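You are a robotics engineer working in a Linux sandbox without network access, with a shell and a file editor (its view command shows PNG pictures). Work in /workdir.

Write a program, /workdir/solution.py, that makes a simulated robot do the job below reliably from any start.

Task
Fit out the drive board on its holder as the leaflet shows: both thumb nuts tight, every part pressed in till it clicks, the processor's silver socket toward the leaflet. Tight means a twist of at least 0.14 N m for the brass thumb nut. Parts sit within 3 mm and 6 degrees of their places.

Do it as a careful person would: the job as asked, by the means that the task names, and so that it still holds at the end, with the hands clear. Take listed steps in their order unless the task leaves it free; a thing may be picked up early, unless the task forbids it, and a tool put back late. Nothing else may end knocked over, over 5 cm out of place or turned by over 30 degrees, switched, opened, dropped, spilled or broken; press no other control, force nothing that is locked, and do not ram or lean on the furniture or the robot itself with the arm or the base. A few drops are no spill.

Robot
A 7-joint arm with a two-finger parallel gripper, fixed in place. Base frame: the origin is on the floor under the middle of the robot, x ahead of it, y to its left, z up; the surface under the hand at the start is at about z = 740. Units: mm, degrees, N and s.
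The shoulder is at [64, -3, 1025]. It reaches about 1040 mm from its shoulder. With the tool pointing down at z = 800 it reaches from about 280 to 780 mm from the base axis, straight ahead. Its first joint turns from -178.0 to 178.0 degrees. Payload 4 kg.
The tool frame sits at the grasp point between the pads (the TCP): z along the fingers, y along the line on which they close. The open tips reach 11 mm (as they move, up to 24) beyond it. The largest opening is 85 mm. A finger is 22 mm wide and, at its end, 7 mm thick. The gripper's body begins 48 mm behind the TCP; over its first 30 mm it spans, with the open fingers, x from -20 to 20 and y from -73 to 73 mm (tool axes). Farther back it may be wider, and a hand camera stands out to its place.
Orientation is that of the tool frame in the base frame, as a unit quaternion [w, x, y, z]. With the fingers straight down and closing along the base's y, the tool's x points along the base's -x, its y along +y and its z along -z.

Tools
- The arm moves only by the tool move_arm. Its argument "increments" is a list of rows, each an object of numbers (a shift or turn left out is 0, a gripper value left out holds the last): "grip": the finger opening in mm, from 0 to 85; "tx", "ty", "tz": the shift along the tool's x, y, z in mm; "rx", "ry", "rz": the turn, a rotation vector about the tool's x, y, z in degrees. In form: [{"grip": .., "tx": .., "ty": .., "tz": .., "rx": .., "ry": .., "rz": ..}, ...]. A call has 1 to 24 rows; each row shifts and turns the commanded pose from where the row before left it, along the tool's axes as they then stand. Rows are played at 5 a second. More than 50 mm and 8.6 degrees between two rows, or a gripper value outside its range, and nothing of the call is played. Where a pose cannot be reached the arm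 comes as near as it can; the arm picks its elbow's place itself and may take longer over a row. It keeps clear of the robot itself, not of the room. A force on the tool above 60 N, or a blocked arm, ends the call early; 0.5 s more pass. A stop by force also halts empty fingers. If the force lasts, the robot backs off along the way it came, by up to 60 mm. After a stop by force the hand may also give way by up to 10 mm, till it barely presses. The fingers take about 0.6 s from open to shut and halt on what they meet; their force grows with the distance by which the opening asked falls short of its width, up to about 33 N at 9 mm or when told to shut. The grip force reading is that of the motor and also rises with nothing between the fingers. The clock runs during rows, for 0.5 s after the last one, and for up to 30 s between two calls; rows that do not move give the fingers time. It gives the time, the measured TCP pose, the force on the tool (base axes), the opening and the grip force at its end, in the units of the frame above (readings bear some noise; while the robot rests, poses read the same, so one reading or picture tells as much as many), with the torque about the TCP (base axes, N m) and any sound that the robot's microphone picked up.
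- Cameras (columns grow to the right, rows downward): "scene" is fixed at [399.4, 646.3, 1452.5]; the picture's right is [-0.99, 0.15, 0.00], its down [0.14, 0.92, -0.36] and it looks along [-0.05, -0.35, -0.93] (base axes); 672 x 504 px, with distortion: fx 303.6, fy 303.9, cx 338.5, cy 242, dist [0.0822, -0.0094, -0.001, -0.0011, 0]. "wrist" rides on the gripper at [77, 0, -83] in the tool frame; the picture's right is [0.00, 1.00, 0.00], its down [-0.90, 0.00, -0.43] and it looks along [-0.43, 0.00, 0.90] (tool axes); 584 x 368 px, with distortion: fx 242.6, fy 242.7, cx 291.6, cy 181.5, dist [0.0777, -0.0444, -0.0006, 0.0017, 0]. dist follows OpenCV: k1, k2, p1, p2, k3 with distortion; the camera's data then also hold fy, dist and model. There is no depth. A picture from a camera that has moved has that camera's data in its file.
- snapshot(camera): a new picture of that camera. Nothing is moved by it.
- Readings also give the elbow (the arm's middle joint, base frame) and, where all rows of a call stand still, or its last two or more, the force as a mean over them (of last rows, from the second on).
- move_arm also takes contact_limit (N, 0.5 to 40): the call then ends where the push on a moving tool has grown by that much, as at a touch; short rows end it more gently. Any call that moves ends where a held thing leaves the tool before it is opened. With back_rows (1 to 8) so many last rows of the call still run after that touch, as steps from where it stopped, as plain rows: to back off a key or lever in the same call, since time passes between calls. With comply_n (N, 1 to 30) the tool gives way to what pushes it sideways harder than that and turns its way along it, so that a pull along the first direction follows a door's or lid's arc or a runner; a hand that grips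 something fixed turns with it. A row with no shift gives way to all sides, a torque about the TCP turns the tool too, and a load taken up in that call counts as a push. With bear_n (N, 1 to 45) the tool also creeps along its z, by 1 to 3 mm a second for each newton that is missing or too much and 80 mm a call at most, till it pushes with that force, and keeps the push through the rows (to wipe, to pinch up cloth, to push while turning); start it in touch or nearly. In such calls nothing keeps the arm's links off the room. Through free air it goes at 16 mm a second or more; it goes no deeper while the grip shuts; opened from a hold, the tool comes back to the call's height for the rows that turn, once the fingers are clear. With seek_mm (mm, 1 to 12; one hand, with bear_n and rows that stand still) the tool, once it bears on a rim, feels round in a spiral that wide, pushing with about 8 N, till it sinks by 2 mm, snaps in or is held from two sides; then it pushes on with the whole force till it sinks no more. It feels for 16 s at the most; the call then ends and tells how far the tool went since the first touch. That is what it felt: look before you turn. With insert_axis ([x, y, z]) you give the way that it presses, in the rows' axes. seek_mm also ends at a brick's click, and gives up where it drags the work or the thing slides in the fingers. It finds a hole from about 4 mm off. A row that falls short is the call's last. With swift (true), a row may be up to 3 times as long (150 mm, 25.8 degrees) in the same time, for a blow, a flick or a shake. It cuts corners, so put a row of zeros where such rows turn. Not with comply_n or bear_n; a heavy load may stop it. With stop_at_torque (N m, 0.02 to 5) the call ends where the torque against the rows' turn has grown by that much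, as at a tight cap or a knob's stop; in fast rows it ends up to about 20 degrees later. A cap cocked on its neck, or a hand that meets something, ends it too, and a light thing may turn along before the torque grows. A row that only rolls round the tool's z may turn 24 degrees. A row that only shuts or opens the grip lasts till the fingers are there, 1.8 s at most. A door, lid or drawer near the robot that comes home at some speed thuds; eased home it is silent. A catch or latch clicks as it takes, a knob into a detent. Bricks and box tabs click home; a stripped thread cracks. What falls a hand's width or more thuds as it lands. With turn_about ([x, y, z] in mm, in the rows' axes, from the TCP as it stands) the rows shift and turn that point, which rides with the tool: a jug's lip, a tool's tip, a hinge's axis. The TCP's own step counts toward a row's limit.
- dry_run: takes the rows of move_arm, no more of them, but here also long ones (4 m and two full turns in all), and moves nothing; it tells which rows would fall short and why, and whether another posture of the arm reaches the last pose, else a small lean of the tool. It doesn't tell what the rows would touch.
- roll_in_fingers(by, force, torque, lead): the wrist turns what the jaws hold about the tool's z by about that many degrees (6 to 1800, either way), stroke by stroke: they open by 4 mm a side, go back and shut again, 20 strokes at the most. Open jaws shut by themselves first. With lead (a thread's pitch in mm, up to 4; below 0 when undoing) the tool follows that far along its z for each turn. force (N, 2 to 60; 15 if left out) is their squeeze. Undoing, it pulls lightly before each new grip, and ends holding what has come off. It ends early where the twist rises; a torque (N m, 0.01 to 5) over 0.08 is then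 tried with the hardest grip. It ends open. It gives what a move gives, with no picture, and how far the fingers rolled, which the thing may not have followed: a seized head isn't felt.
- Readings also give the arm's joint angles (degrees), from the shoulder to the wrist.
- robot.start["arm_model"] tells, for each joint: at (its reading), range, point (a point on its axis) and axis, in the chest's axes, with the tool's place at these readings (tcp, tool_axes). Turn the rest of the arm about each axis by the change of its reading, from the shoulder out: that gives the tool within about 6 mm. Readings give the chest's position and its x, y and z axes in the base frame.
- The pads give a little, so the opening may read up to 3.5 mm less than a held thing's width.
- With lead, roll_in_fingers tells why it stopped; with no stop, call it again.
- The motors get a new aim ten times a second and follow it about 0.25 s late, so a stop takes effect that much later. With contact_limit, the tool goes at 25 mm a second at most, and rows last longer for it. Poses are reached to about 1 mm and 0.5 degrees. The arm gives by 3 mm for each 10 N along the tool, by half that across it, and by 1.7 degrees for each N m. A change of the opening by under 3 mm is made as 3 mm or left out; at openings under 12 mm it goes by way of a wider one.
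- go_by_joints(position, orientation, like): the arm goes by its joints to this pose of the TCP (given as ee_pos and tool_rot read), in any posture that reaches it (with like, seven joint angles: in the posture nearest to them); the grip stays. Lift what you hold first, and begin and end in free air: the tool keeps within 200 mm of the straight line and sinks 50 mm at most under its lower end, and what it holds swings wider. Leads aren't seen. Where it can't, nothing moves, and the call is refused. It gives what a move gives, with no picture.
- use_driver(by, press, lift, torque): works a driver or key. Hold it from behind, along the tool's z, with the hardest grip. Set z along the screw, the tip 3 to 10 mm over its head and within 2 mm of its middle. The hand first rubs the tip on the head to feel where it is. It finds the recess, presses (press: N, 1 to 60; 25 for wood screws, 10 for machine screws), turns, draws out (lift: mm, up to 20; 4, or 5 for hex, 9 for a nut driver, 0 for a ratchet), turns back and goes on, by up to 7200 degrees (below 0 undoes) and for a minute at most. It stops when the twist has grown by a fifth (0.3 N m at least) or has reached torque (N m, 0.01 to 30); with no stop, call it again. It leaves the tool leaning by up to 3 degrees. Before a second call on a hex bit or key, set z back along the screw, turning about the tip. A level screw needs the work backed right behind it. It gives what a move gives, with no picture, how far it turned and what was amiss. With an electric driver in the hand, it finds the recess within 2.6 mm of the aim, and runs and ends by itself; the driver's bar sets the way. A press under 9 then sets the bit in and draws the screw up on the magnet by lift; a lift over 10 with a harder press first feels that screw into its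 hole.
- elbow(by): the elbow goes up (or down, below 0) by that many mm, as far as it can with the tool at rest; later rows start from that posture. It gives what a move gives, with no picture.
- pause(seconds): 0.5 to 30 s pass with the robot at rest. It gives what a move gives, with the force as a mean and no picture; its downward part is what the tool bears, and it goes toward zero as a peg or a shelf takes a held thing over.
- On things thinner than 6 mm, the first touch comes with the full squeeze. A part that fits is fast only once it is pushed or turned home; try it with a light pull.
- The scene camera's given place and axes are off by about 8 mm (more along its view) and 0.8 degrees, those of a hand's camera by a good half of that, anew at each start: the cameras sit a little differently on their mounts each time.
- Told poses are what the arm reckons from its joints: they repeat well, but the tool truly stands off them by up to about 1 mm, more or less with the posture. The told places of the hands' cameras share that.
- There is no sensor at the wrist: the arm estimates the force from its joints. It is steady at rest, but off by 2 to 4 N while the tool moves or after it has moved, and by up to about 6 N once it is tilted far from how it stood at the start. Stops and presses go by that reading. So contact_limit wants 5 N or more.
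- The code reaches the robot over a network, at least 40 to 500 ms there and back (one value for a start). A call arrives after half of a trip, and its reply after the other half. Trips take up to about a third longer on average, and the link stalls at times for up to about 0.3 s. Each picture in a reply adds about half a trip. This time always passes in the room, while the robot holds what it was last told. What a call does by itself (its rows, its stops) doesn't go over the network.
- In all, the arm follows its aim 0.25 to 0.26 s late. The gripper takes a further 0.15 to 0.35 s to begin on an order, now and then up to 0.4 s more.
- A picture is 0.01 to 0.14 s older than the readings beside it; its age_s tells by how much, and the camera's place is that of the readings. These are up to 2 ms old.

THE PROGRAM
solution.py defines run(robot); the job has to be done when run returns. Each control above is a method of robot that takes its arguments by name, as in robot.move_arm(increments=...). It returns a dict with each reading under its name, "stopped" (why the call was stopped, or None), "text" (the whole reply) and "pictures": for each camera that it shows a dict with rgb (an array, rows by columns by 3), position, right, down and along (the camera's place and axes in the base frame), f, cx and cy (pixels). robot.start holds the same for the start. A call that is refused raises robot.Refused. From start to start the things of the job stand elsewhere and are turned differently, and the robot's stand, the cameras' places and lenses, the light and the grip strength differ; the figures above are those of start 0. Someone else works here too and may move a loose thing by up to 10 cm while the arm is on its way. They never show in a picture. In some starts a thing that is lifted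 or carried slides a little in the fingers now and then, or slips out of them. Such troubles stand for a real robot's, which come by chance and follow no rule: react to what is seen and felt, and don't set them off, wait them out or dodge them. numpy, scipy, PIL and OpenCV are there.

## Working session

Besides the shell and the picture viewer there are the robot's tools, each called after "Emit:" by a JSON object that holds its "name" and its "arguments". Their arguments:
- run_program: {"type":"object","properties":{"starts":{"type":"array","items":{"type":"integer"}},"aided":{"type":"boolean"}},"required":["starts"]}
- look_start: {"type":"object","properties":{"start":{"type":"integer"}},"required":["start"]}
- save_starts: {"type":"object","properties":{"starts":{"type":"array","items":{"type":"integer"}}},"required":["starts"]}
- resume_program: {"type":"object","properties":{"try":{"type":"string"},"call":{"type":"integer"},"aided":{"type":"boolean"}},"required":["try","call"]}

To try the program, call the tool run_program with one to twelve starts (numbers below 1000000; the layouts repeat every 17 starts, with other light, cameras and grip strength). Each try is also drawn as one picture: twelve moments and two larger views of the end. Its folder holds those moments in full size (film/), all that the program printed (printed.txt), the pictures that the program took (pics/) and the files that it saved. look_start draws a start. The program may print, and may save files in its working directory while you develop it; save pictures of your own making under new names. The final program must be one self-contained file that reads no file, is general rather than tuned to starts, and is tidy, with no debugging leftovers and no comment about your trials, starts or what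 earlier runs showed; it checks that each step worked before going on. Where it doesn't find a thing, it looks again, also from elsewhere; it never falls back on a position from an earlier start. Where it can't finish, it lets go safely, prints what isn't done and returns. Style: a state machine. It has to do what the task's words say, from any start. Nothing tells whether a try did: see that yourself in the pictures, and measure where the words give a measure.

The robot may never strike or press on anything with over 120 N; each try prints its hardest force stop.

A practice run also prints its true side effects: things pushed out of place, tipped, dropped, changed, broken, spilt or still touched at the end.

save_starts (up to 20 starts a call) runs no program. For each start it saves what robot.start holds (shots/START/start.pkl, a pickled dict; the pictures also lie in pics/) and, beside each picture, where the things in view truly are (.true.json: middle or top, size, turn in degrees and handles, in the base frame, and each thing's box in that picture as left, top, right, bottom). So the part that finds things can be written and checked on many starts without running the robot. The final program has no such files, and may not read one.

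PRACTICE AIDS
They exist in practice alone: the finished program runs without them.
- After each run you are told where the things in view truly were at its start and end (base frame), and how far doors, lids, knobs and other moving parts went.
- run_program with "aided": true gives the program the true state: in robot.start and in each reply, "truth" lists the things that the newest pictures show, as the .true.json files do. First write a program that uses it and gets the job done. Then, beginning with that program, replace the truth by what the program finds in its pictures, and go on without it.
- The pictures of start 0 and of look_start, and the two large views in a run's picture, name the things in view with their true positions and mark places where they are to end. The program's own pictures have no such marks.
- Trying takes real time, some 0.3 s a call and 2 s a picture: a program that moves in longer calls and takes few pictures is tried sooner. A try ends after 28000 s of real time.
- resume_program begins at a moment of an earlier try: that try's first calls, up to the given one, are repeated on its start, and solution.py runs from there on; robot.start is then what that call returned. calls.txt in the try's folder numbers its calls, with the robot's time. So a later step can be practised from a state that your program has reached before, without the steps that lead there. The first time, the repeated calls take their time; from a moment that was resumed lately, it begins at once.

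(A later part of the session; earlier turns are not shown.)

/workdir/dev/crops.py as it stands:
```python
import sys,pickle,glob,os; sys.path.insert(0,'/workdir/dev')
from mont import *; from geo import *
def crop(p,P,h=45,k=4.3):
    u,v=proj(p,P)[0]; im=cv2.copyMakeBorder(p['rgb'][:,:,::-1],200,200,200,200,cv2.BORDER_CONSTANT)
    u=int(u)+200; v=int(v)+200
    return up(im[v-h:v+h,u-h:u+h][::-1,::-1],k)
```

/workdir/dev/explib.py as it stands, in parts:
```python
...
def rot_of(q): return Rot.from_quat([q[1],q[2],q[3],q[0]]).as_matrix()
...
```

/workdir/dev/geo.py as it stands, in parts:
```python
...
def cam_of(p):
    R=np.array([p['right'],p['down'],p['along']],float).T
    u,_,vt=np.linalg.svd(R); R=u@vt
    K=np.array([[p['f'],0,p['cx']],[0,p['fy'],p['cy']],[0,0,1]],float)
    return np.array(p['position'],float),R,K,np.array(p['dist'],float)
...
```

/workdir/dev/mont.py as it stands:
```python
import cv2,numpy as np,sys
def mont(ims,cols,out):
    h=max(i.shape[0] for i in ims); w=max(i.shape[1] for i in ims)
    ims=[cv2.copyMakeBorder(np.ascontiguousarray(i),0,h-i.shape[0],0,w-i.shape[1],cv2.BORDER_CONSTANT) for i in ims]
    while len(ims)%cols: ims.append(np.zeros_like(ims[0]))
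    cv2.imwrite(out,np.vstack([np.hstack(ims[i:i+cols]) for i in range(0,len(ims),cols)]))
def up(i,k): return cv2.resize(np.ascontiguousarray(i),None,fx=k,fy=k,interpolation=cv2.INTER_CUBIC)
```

View /workdir/dev/a.png

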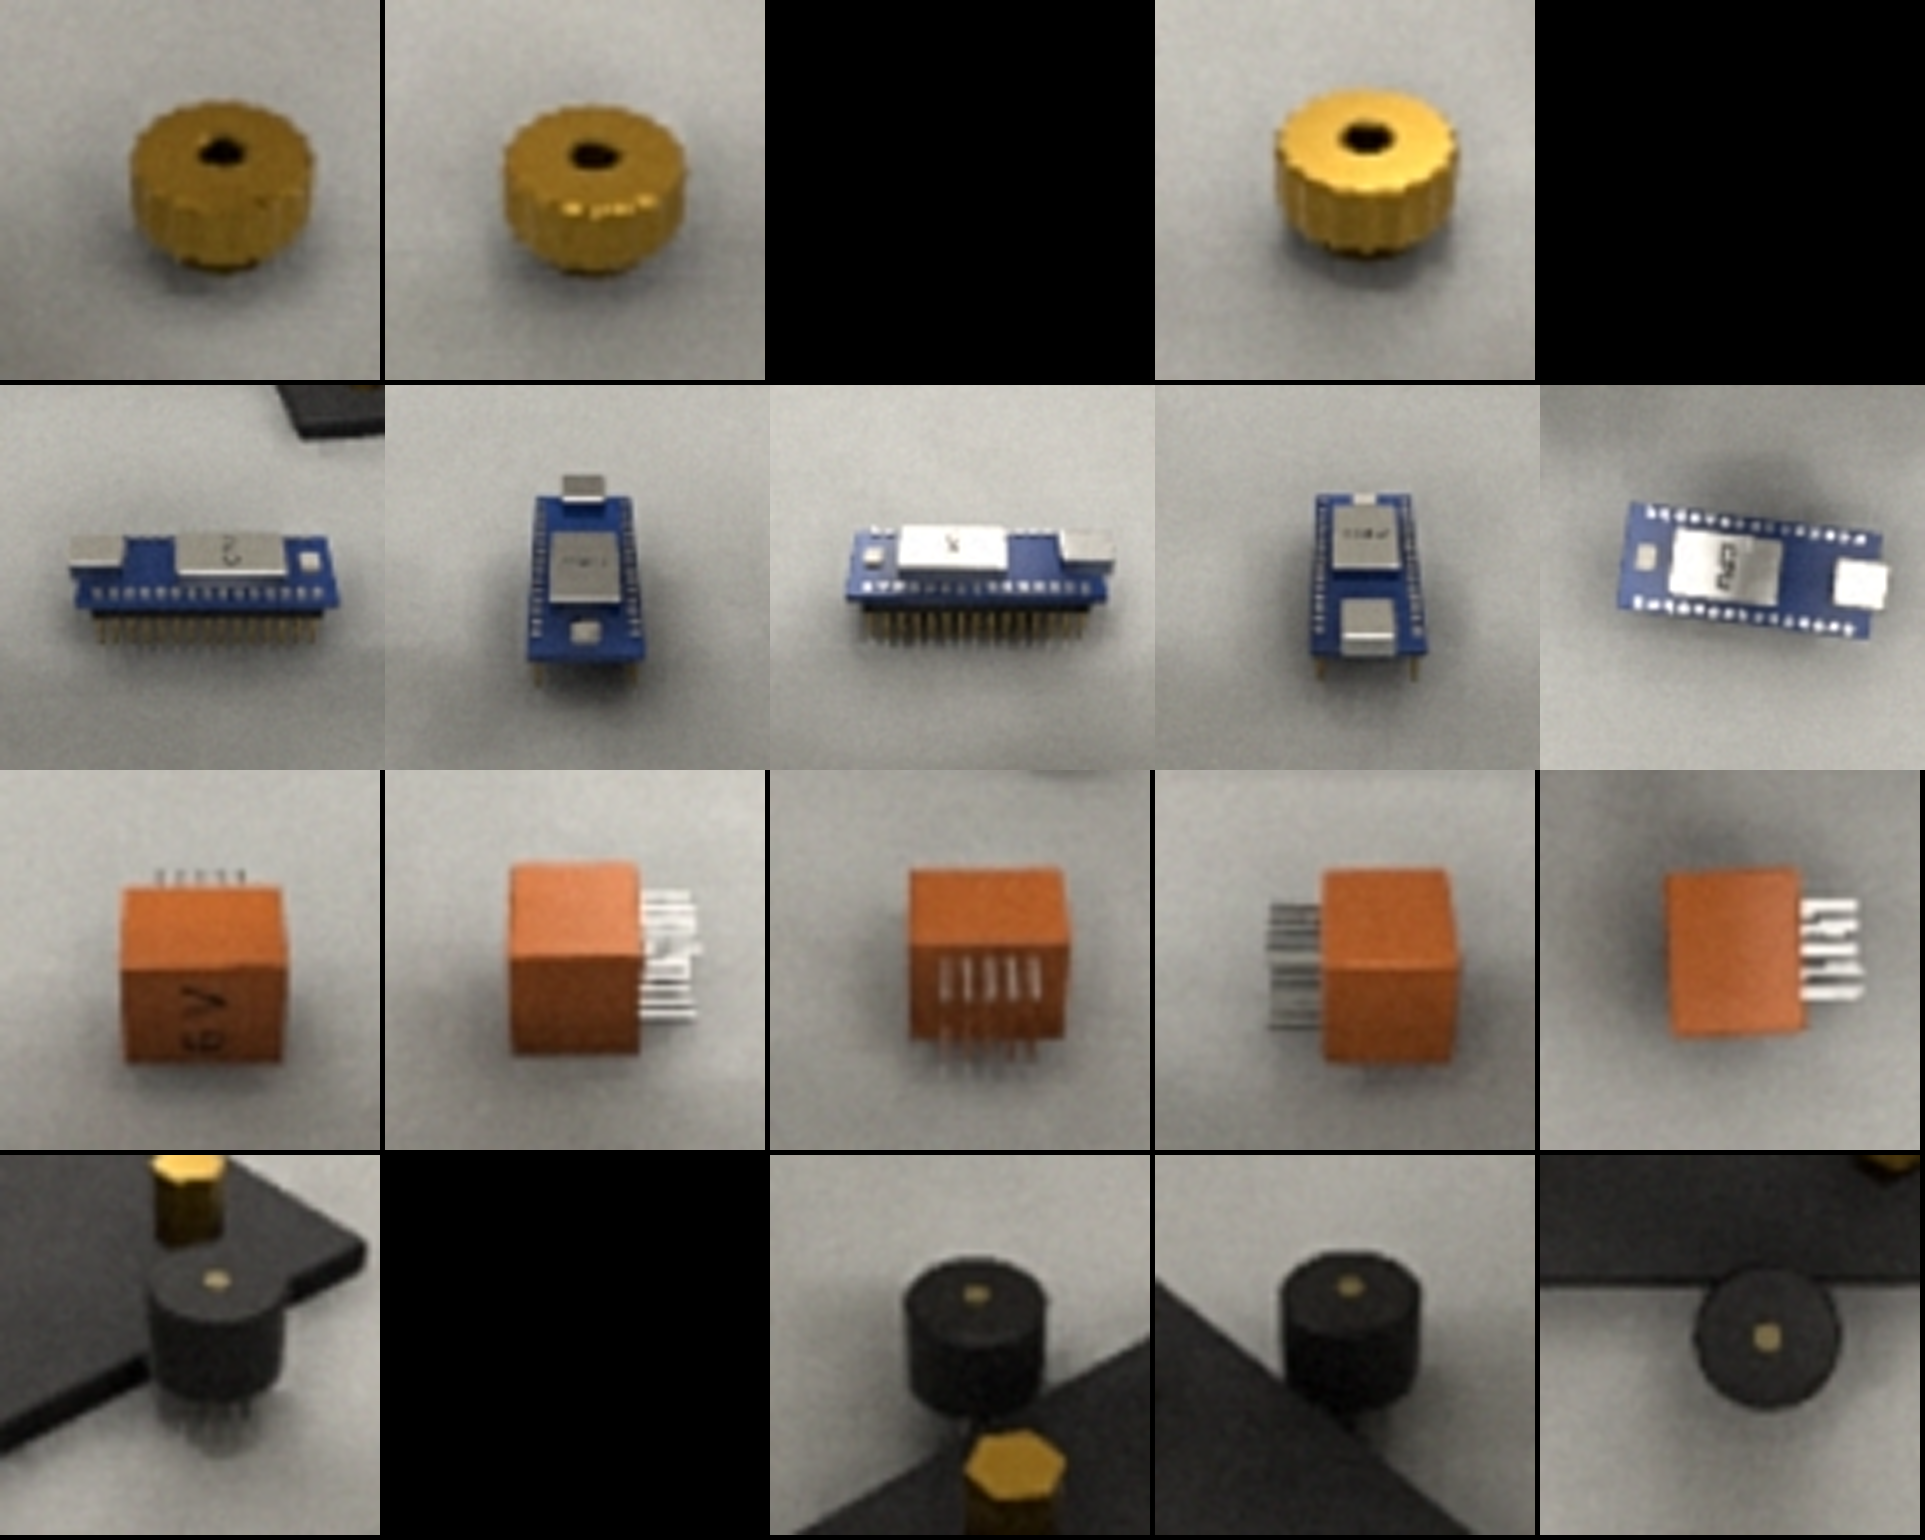

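View /workdir/dev/b.png

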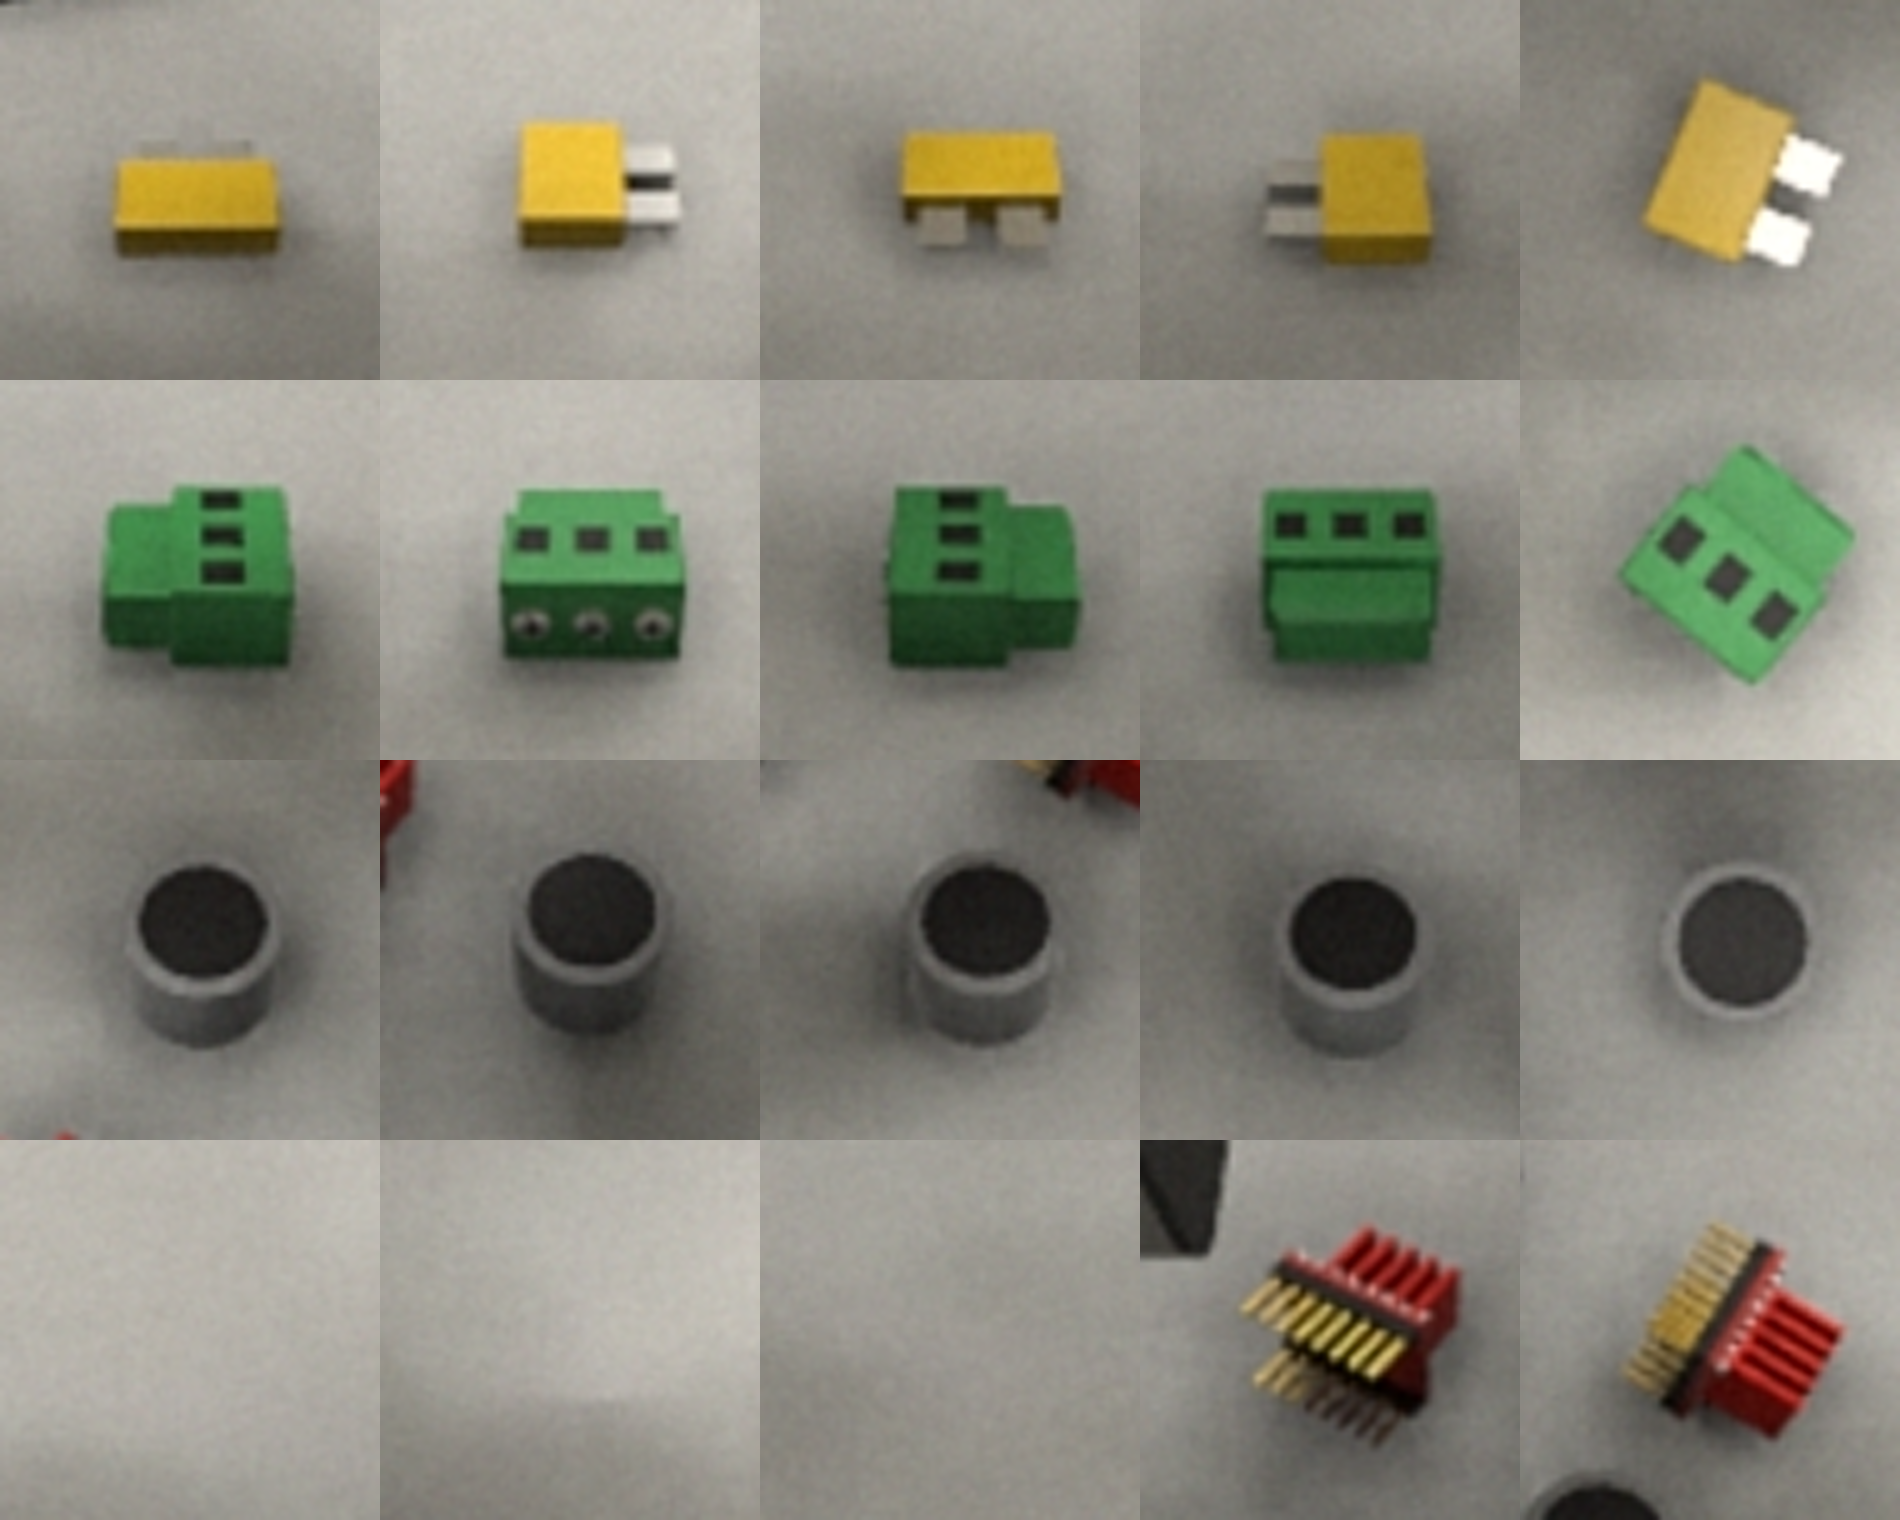

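```bash
cd /workdir; python3 -c "
import sys; sys.path.insert(0,'dev')
from crops import *
from explib import rot_of
ims=[]
for s in range(17):
    d=pickle.load(open(f'shots/{s}/start.pkl','rb')); w=d['pictures']['wrist']
    o,R,K,D=cam_of(w); Rt=np.array(d['arm_model']['tool_axes']).T
    Rt=rot_of(d['tool_rot'])
    print(s,(Rt.T@(o-d['ee_pos'])).round(2),(Rt.T@R)[:,2].round(4),(Rt.T@R)[:,0].round(4))
    if s<12: ims.append(w['rgb'][:,:,::-1])
mont(ims,3,'dev/a.png')
"
```

```text
0 [ 77.3   1.1 -83.4] [-0.4315  0.001   0.9021] [ 1.2e-03  1.0e+00 -6.0e-04]
1 [ 77.7   0.4 -83.3] [-4.329e-01 -9.000e-04  9.014e-01] [-9.e-04  1.e+00  5.e-04]
2 [ 76.2   -0.83 -83.4 ] [-0.4307 -0.0015  0.9025] [-1.5e-03  1.0e+00  9.0e-04]
3 [ 7.61e+01 -5.00e-02 -8.31e+01] [-4.305e-01 -4.000e-04  9.026e-01] [4.e-04 1.e+00 6.e-04]
4 [ 76.5   -0.58 -83.4 ] [-0.4305 -0.0011  0.9026] [0.0017 1.     0.0021]
5 [ 77.2   -0.87 -83.6 ] [-0.4295  0.001   0.9031] [-5.0e-04  1.0e+00 -1.4e-03]
6 [ 77.9  -0.3 -83.4] [-0.4306 -0.001   0.9026] [-1.2e-03  1.0e+00  6.0e-04]
7 [ 77.9  -1.1 -82.6] [-0.4313  0.0014  0.9022] [ 0.001  1.    -0.001]
8 [ 76.97  -0.9  -83.45] [-0.4304  0.0011  0.9026] [ 5.e-04  1.e+00 -1.e-03]
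9 [ 75.1    0.65 -81.  ] [-4.304e-01 -1.000e-04  9.026e-01] [1.1e-03 1.0e+00 6.0e-04]
10 [ 77.8   0.1 -83.1] [-4.320e-01 -4.000e-04  9.019e-01] [-1.3e-03  1.0e+00 -2.0e-04]
11 [ 77.1  -1.2 -83.4] [-4.288e-01  7.000e-04  9.034e-01] [3.1e-03 1.0e+00 7.0e-04]
12 [ 76.1   0.6 -83.4] [-0.4304 -0.0018  0.9026] [-0.0011  1.      0.0015]
13 [ 77.67  -0.93 -83.55] [-4.299e-01 -4.000e-04  9.029e-01] [4.e-04 1.e+00 6.e-04]
14 [ 76.6   0.7 -83.2] [-0.431   0.      0.9023] [1.7e-03 1.0e+00 8.0e-04]
15 [ 77.23   0.7  -83.65] [-4.315e-01 -4.000e-04  9.021e-01] [-1.2e-03  1.0e+00 -1.0e-04]
16 [ 77.47  -0.83 -83.65] [-0.4293 -0.0011  0.9032] [-8.e-04  1.e+00  8.e-04]
```

View /workdir/dev/a.png

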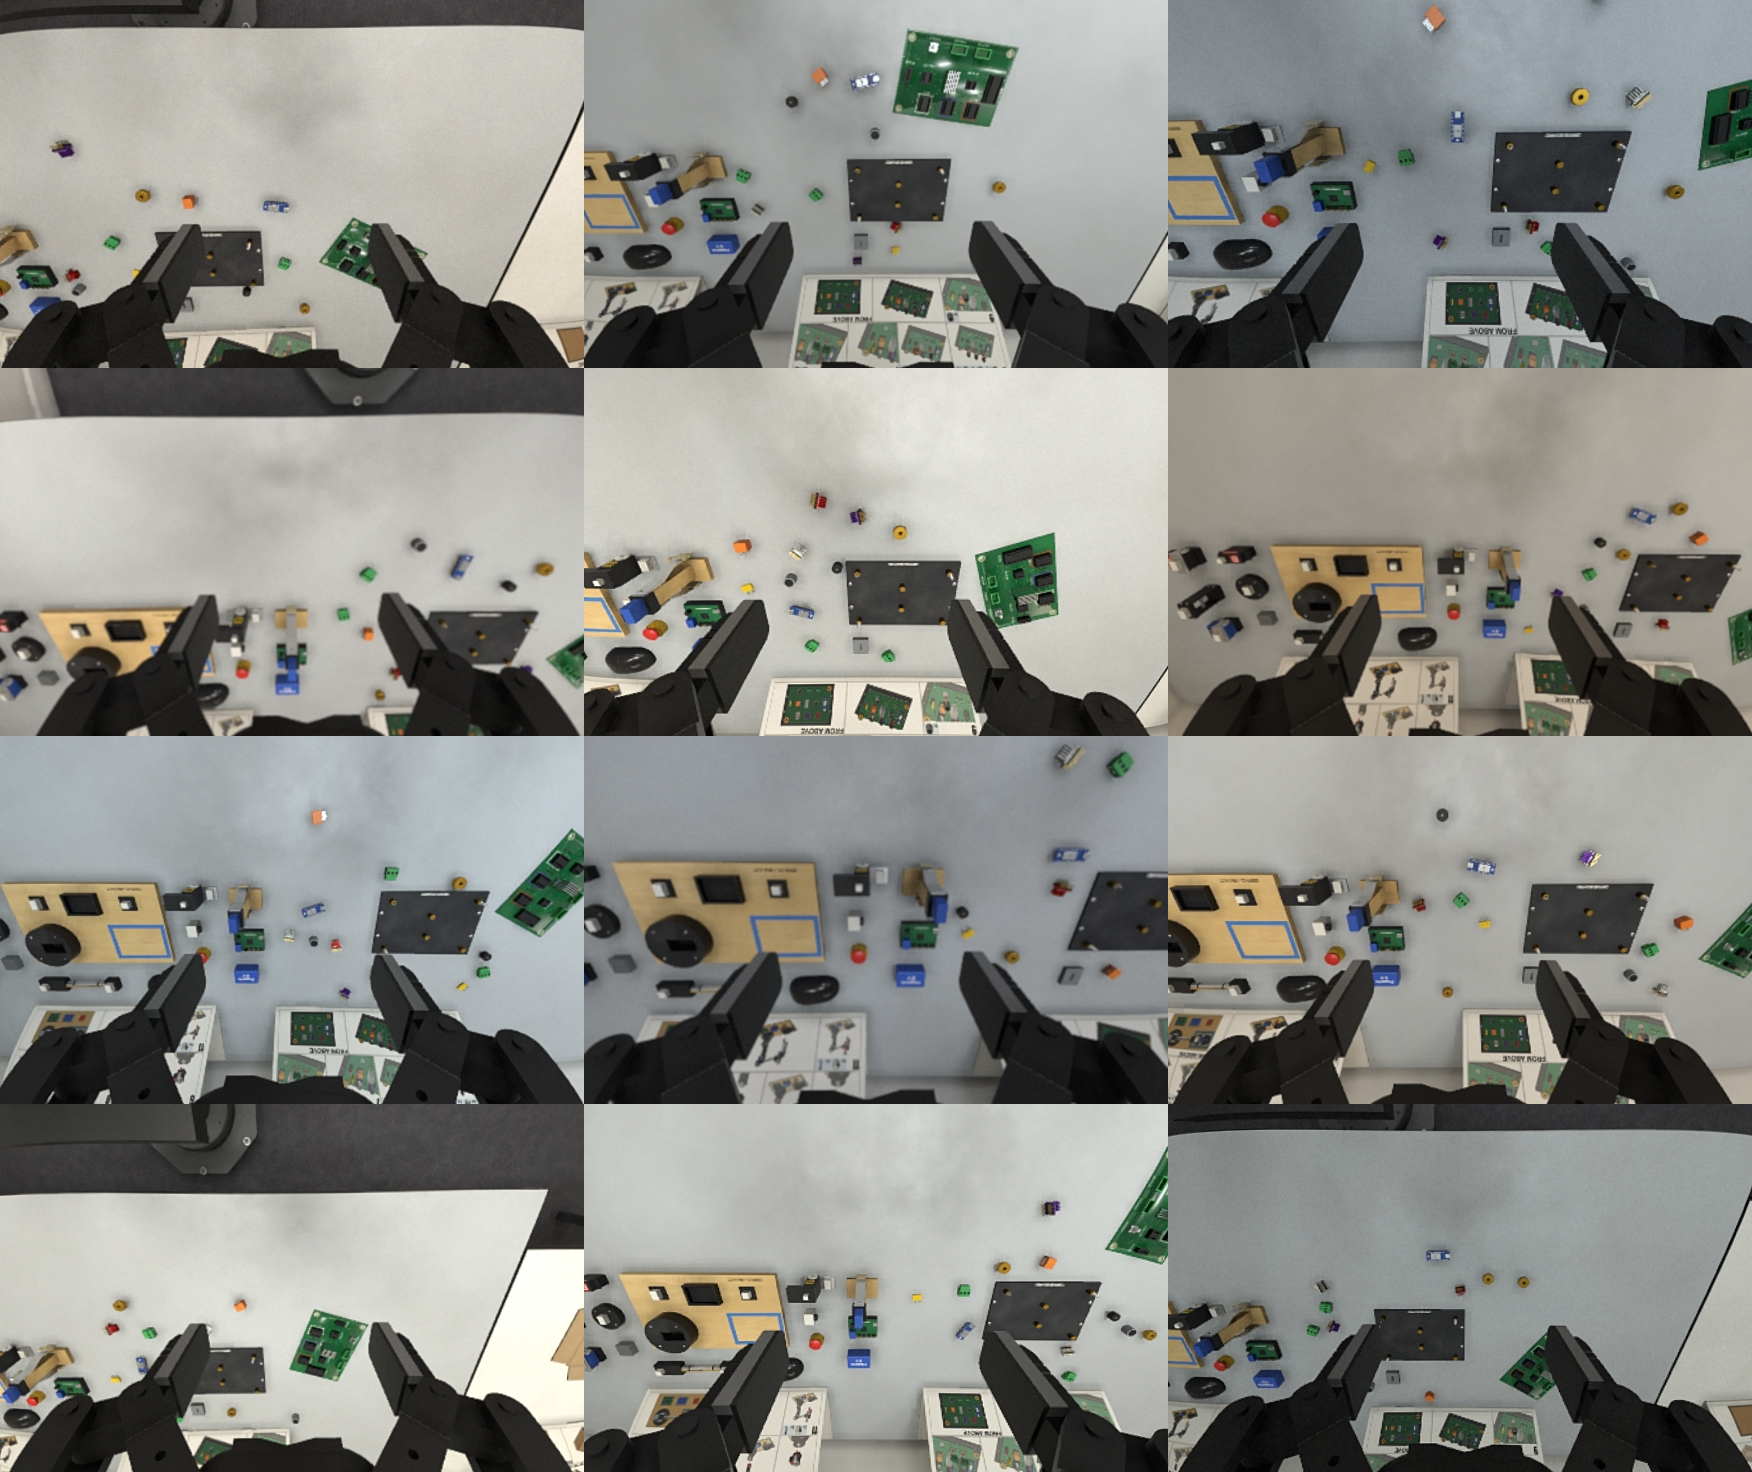

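Emit:
{"name": "save_starts", "arguments": {"starts": [17,18,34,1000,1001]}}

```text
shots/17: start.pkl, pics/000_scene.true.json, pics/000_wrist.true.json
shots/18: start.pkl, pics/000_scene.true.json, pics/000_wrist.true.json
shots/34: start.pkl, pics/000_scene.true.json, pics/000_wrist.true.json
shots/1000: start.pkl, pics/000_scene.true.json, pics/000_wrist.true.json
shots/1001: start.pkl, pics/000_scene.true.json, pics/000_wrist.true.json
```

```bash
cd /workdir; python3 -c "
import sys; sys.path.insert(0,'dev')
from crops import *
from explib import rot_of
np.set_printoptions(suppress=True)
for f in sorted(glob.glob('runs/005_start0/*.pkl'))[:16]:
    w=pickle.load(open(f,'rb'))
    o,R,K,D=cam_of(w); Rt=rot_of(w['tool_rot'])
    print(f[-12:],(Rt.T@(o-w['ee_pos'])).round(2),(Rt.T@R)[:,2].round(4),(Rt.T@R)[:,0].round(4),w['age_s'])
for s in (0,17,34,1,18,14,1000,15,1001):
    d=pickle.load(open(f'shots/{s}/start.pkl','rb')); w=d['pictures']['wrist']
    print(s,d['ee_pos'],d['pictures']['scene']['position'],w['f'],w['cx'],w['dist'],[(t['centre'],t['yaw']) for t in json.load(open(f'shots/{s}/pics/000_scene.true.json'))['things'][:3]])
"
```

```text
0/buzz_0.pkl [ 75.84  -0.94 -83.31] [-0.4285  0.0005  0.9036] [0.0015 1.     0.0002] 0.04
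0/buzz_2.pkl [ 77.35   0.47 -83.83] [-0.4287  0.0022  0.9034] [ 0.0018  1.     -0.0015] 0.048
0/buzz_3.pkl [ 76.61   0.61 -83.14] [-0.4298  0.0007  0.9029] [-0.0006  1.     -0.0011] 0.033
buzz_top.pkl [ 76.71  -1.41 -83.53] [-0.4311  0.0008  0.9023] [ 0.0016  1.     -0.0001] 0.042
t0/cpu_0.pkl [ 76.57   0.78 -83.5 ] [-0.4312  0.0011  0.9023] [ 0.0009  1.     -0.0008] 0.04
t0/cpu_1.pkl [ 75.76   0.47 -83.21] [-0.4297  0.0001  0.903 ] [0.0008 1.     0.0003] 0.024
t0/cpu_2.pkl [ 76.57  -0.76 -82.87] [-0.4286  0.0015  0.9035] [ 0.0009  1.     -0.0013] 0.028
t0/cpu_3.pkl [ 76.94  -0.6  -82.64] [-0.4288  0.0009  0.9034] [ 0.0005  1.     -0.0007] 0.021
/cpu_top.pkl [ 76.63  -1.38 -83.58] [-0.4301 -0.0014  0.9028] [0.0011 1.     0.0021] 0.033
t0/drv_1.pkl [ 75.6    0.18 -83.1 ] [-0.4283 -0.0032  0.9036] [0.0002 1.     0.0036] 0.02
t0/drv_2.pkl [ 76.3   -1.49 -84.09] [-0.4265  0.0008  0.9045] [0.002 1.    0.   ] 0.039
t0/drv_3.pkl [ 77.43  -0.22 -84.4 ] [-0.4268  0.0041  0.9043] [ 0.0009  1.     -0.0041] 0.031
0/fuse_0.pkl [ 75.58   1.25 -83.32] [-0.4304 -0.0018  0.9026] [0.0004 1.     0.0022] 0.021
0/fuse_1.pkl [ 76.07  -0.67 -82.94] [-0.4272  0.0004  0.9042] [ 0.0002  1.     -0.0003] 0.031
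0/fuse_2.pkl [ 77.92  -1.47 -82.56] [-0.4327  0.0012  0.9015] [ 0.0017  1.     -0.0006] 0.047
0/fuse_3.pkl [ 77.85   0.73 -83.32] [-0.4309  0.0001  0.9024] [-0.0006  1.     -0.0004] 0.038
0 [303.8, 345.1, 1017.5] [ 399.4  646.3 1452.5] 242.6 291.6 [ 0.0777 -0.0444 -0.0006  0.0017  0.    ] [([566.0, 505.0, 754.0], -119.0), ([700.0, 376.0, 747.0], 135.0), ([422.0, 102.0, 747.0], -146.0)]
17 [496.1, 44.1, 1014.3] [ 226.6  645.7 1295.5] 242.6 291.6 [ 0.0777 -0.0444 -0.0006  0.0017  0.    ] [([566.0, 505.0, 754.0], -119.0), ([700.0, 376.0, 747.0], 135.0), ([422.0, 102.0, 747.0], -146.0)]
34 [367.9, 276.0, 1008.5] [ 403.8 -640.4 1300.4] 242.6 291.6 [ 0.0777 -0.0444 -0.0006  0.0017  0.    ] [([566.0, 505.0, 754.0], -119.0), ([700.0, 376.0, 747.0], 135.0), ([422.0, 102.0, 747.0], -146.0)]
1 [521.3, 153.1, 1082.7] [  55.3  644.8 1454.9] 242.6 291.6 [ 0.0777 -0.0444 -0.0006  0.0017  0.    ] [([473.0, 274.0, 754.0], -99.0), ([841.0, 382.0, 747.0], -128.0), ([658.0, 385.0, 747.0], -125.0)]
18 [304.6, 344.2, 1044.4] [ 403.2  642.7 1455.6] 242.6 291.6 [ 0.0777 -0.0444 -0.0006  0.0017  0.    ] [([473.0, 274.0, 754.0], -99.0), ([841.0, 382.0, 747.0], -128.0), ([658.0, 385.0, 747.0], -125.0)]
14 [481.1, -252.8, 1015.5] [ 221.8  493.9 1454. ] 242.6 291.6 [ 0.0777 -0.0444 -0.0006  0.0017  0.    ] [([570.0, 390.0, 754.0], 0.0), ([735.0, 327.0, 747.0], 7.0), ([649.0, 483.0, 747.0], 101.0)]
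1000 [485.1, -235.2, 999.3] [  57.5  497.3 1455.5] 242.6 291.6 [ 0.0777 -0.0444 -0.0006  0.0017  0.    ] [([570.0, 390.0, 754.0], 0.0), ([735.0, 327.0, 747.0], 7.0), ([649.0, 483.0, 747.0], 101.0)]
15 [451.1, 82.3, 1084.5] [ 225.2 -643.5 1295.9] 242.6 291.6 [ 0.0777 -0.0444 -0.0006  0.0017  0.    ] [([467.0, 612.0, 754.0], -109.0), ([684.0, 213.0, 747.0], -158.0), ([639.0, 564.0, 747.0], 31.0)]
1001 [435.4, 148.4, 1012.1] [  58.5  649.4 1456.2] 242.6 291.6 [ 0.0777 -0.0444 -0.0006  0.0017  0.    ] [([467.0, 613.0, 754.0], -109.0), ([684.0, 214.0, 747.0], -158.0), ([639.0, 564.0, 747.0], 31.0)]
```

```bash
mkdir -p /workdir/dev/src; cd /workdir/dev; cat > src/10_geometry.py <<'EOF'
import itertools
from collections import namedtuple

import cv2
import numpy as np
from scipy.optimize import least_squares
from scipy.spatial import cKDTree
from scipy.spatial.transform import Rotation

# ---------------------------------------------------------------------------
# Geometry. Poses are 4 x 4 matrices; lengths are in mm and angles in degrees.
# ---------------------------------------------------------------------------

X, Y, Z = np.eye(3)


def shift(*xyz):
    pose = np.eye(4)
    pose[:3, 3] = np.hstack(xyz)
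    return pose


def turn(axis, degrees=1.0):
    pose = np.eye(4)
    pose[:3, :3] = cv2.Rodrigues(np.radians(degrees) * np.asarray(axis, float))[0]
    return pose


def inverse(pose):
    back = np.eye(4)
    back[:3, :3] = pose[:3, :3].T
    back[:3, 3] = -pose[:3, :3].T @ pose[:3, 3]
    return back


def carry(pose, points):
    return np.asarray(points, float) @ pose[:3, :3].T + pose[:3, 3]


def placed(pose, position):
    """The orientation of pose at another position."""
    moved = pose.copy()
    moved[:3, 3] = position
    return moved


def rotation_vector(pose):
    return Rotation.from_matrix(pose[:3, :3]).as_rotvec(degrees=True)


def nudge(six):
    """The pose for a shift and a rotation vector."""
    return shift(six[:3]) @ turn(six[3:])


def difference(a, b):
    """Shift and rotation vector that lead from pose a to pose b, in a's axes."""
    step = inverse(a) @ b
    return np.r_[step[:3, 3], rotation_vector(step)]


def wrap(degrees):
    return (degrees + 180.0) % 360.0 - 180.0


def bearing(vector):
    return np.degrees(np.arctan2(vector[1], vector[0]))


def norm(vector):
    return float(np.linalg.norm(vector))


def unit(vector):
    return np.asarray(vector, float) / norm(vector)


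EOF
cat > src/20_render.py <<'EOF'
# ---------------------------------------------------------------------------
# Pictures, and shapes drawn into them
# ---------------------------------------------------------------------------

class Lens:
    """Pinhole camera with OpenCV distortion."""

    def __init__(self, picture):
        self.focal = np.array([picture["f"], picture.get("fy", picture["f"])], float)
        self.centre = np.array([picture["cx"], picture["cy"]], float)
        self.dist = np.array(picture.get("dist", np.zeros(5)), float)
        self.height, self.width = picture["rgb"].shape[:2]

    def project(self, points):
        """Pixels of points in the camera's frame; points out of sight land outside the picture."""
        flat = points[..., :2] / np.maximum(points[..., 2:], 1.0)
        x, y = flat[..., 0], flat[..., 1]
        k1, k2, p1, p2, k3 = self.dist
        r2 = np.minimum(x * x + y * y, 2.2)
        radial = 1 + r2 * (k1 + r2 * (k2 + r2 * k3))
        cross = 2 * np.clip(x * y, -2, 2)
        u = x * radial + p1 * cross + p2 * (r2 + 2 * np.minimum(x * x, 2.2))
        v = y * radial + p2 * cross + p1 * (r2 + 2 * np.minimum(y * y, 2.2))
        return np.stack([u, v], -1) * self.focal + self.centre

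    def rays(self, pixels):
        matrix = np.array([[self.focal[0], 0, self.centre[0]], [0, self.focal[1], self.centre[1]], [0, 0, 1]])
        flat = cv2.undistortPoints(np.asarray(pixels, float).reshape(-1, 1, 2), matrix, self.dist).reshape(-1, 2)
        return np.c_[flat, np.ones(len(flat))]


def box(material, x, y, z):
    """A solid between the given limits; one number stands for a width about zero."""
    (x0, x1), (y0, y1) = [(-a / 2, a / 2) if np.isscalar(a) else sorted(a) for a in (x, y)]
    return material, np.array([[x0, y0], [x1, y0], [x1, y1], [x0, y1]], float), z


def disc(material, diameter, z, at=(0, 0), sides=16, phase=0.0):
    angles = np.radians(phase) + np.arange(sides) * 2 * np.pi / sides
    return material, np.c_[np.cos(angles), np.sin(angles)] * diameter / 2 + at, z


class Shape:
    """Upright convex prisms. Faces of one material that look the same way share a paint."""

    def __init__(self, solids):
        corners, planes, self.faces, self.paints, self.owner, self.first, self.materials = [], [], [], [], [], [], []
        known = {}
        for index, (material, outline, (low, high)) in enumerate(solids):
            base, n = len(corners), len(outline)
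            self.first.append(base)
            corners += [(x, y, z) for z in (low, high) for x, y in outline]
            faces = [(range(n), -Z, -low, "under"), (range(n, 2 * n), Z, high, "top")]
            for i in range(n):
                j = (i + 1) % n
                normal = unit([outline[j][1] - outline[i][1], outline[i][0] - outline[j][0], 0])
                sector = int(np.floor(bearing(normal) / 45 + 0.51)) % 8
                faces.append(((i, j, j + n, i + n), normal, normal[:2] @ outline[i], sector))
            for ring, normal, offset, side in faces:
                if (material, side) not in known:
                    known[material, side] = len(self.materials)
                    self.materials.append(material)
                self.faces.append(base + np.array(ring))
                self.paints.append(known[material, side])
                self.owner.append(index)
                planes.append([*normal, offset])
        self.corners, self.planes = np.array(corners, float), np.array(planes, float)
        self.owner = np.array(self.owner)
        self.low, self.high = self.corners.min(0), self.corners.max(0)
        self.middle = (self.low + self.high) / 2


def drawing_order(bodies):
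    """The faces of (shape, pose in the camera's frame) pairs that face the camera, the farthest first."""
    corners, planes, owners, firsts, faces, paints = [], [], [], [], [], []
    n_corners = n_solids = n_paints = 0
    for shape, pose in bodies:
        normals = shape.planes[:, :3] @ pose[:3, :3].T
        corners.append(carry(pose, shape.corners))
        planes.append(np.c_[normals, shape.planes[:, 3] + normals @ pose[:3, 3]])
        owners.append(shape.owner + n_solids)
        firsts += [n_corners + first for first in shape.first]
        faces += [n_corners + ring for ring in shape.faces]
        paints += [1 + n_paints + paint for paint in shape.paints]
        n_corners += len(shape.corners)
        n_solids += len(shape.first)
        n_paints += len(shape.materials)
    corners, planes, owners = np.vstack(corners), np.vstack(planes), np.hstack(owners)
    facing = planes[:, 3] < 0
    gaps = np.minimum.reduceat(planes[:, :3] @ corners.T, firsts, axis=1) - planes[:, 3:]
    starts = np.searchsorted(owners, np.arange(n_solids))
    ahead = np.maximum.reduceat(np.where(facing[:, None], gaps, -1e6), starts, axis=0)
    behind = np.maximum.reduceat(np.where(facing[:, None], -1e6, gaps), starts, axis=0)
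    before = np.maximum(ahead, behind.T)
    hides = (before > before.T) & (before.T < -1e-3)
    waiting, order = np.ones(n_solids, bool), []
    while waiting.any():
        debts = np.where(waiting, hides[waiting].sum(0), n_solids)
        ready = np.flatnonzero(debts == 0) if debts.min() == 0 else [debts.argmin()]
        order += list(ready)
        waiting[ready] = False
    shown = np.flatnonzero(facing)
    shown = shown[np.argsort(np.argsort(order)[owners[shown]], kind="stable")]
    return [(faces[i], paints[i]) for i in shown], n_paints + 1


class Window:
    """A rectangle of a picture that shapes are drawn into."""

    def __init__(self, lens, pixels, margin, blur, fine=4):
        size = [lens.width, lens.height]
        self.low = np.clip(np.floor(pixels.min(0) - margin), 0, size).astype(int)
        self.high = np.clip(np.ceil(pixels.max(0) + margin), 0, size).astype(int)
        self.width, self.height = self.high - self.low
        self.lens, self.blur, self.fine = lens, blur, fine
        rows, columns = np.arange(self.height * fine) // fine, np.arange(self.width * fine) // fine
        self.index = (rows[:, None] * self.width + columns).ravel()

    def cut(self, image):
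        return image[self.low[1]:self.high[1], self.low[0]:self.high[0]]

    def labels(self, bodies, order):
        pixels = self.lens.project(np.vstack([carry(pose, shape.corners) for shape, pose in bodies]))
        pixels = np.round(np.clip((pixels - self.low + 0.5) * self.fine - 0.5, -2e4, 2e4) * 16).astype(np.int32)
        canvas = np.zeros((self.height * self.fine, self.width * self.fine), np.uint8)
        for ring, paint in order:
            cv2.fillConvexPoly(canvas, pixels[ring], paint, cv2.LINE_8, 4)
        return canvas

    def coverage(self, bodies, order, n_paints):
        """For each pixel, the share that each paint takes of it; paint 0 is the background."""
        counts = np.bincount(self.index * n_paints + self.labels(bodies, order).ravel(),
                             minlength=self.height * self.width * n_paints)
        shares = counts.astype(np.float32).reshape(self.height, self.width, n_paints) / self.fine ** 2
        return cv2.GaussianBlur(shares, (0, 0), self.blur)

    def painted(self, bodies, order, colours, background):
        table = np.zeros((len(colours) + 1, 4), np.float32)
        table[0, 3], table[1:, :3] = 1, colours
        image = cv2.resize(table.take(self.labels(bodies, order), axis=0), (self.width, self.height),
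                           interpolation=cv2.INTER_AREA)
        image = cv2.GaussianBlur(image, (0, 0), self.blur)
        return image[..., :3] + image[..., 3:] * background


def fill_in(image, known, reach):
    """The image with its unknown pixels continued smoothly from the known ones around them."""
    weight = known.astype(np.float32)
    stack = np.dstack([image * weight[..., None], weight])
    spread = cv2.GaussianBlur(stack, (0, 0), reach) + 0.01 * cv2.GaussianBlur(stack, (0, 0), 3 * reach)
    spread += 1e-5 * (stack.mean((0, 1)) + 1e-4)
    return spread[..., :-1] / spread[..., -1:]


def grown(mask, pixels):
    return cv2.distanceTransform((~mask).astype(np.uint8), cv2.DIST_L2, 3) <= pixels


EOF
cat > /workdir/dev/q1.py <<'EOF'
from crops import *
np.set_printoptions(suppress=True,precision=1)
p=pickle.load(open('../runs/004_start0/holder_0a.pkl','rb'))
def un(x,y): return (583-(70+x/2.2),367-(60+y/2.2))
for n,xy,z in (('corners',[(255,268),(730,265)],744),('screws',[(247,370),(740,366),(215,523),(775,518)],745),('hex',[(288,292),(495,366),(497,505),(230,625),(767,618),(700,290)],756)):
    print(n,onz(p,[un(*a) for a in xy],z))
EOF
python3 q1.py
```

```text
corners [[634.5 286.4 744. ]
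 [635.3 101.8 744. ]]
screws [[593.9 281.2 745. ]
 [594.8 106.9 745. ]
 [545.5 281.2 745. ]
 [546.4 106.5 745. ]]
hex [[619.  267.4 756. ]
 [591.4 193.9 756. ]
 [549.  193.6 756. ]
 [520.3 266.4 756. ]
 [521.4 120.  756. ]
 [619.4 120.3 756. ]]
```

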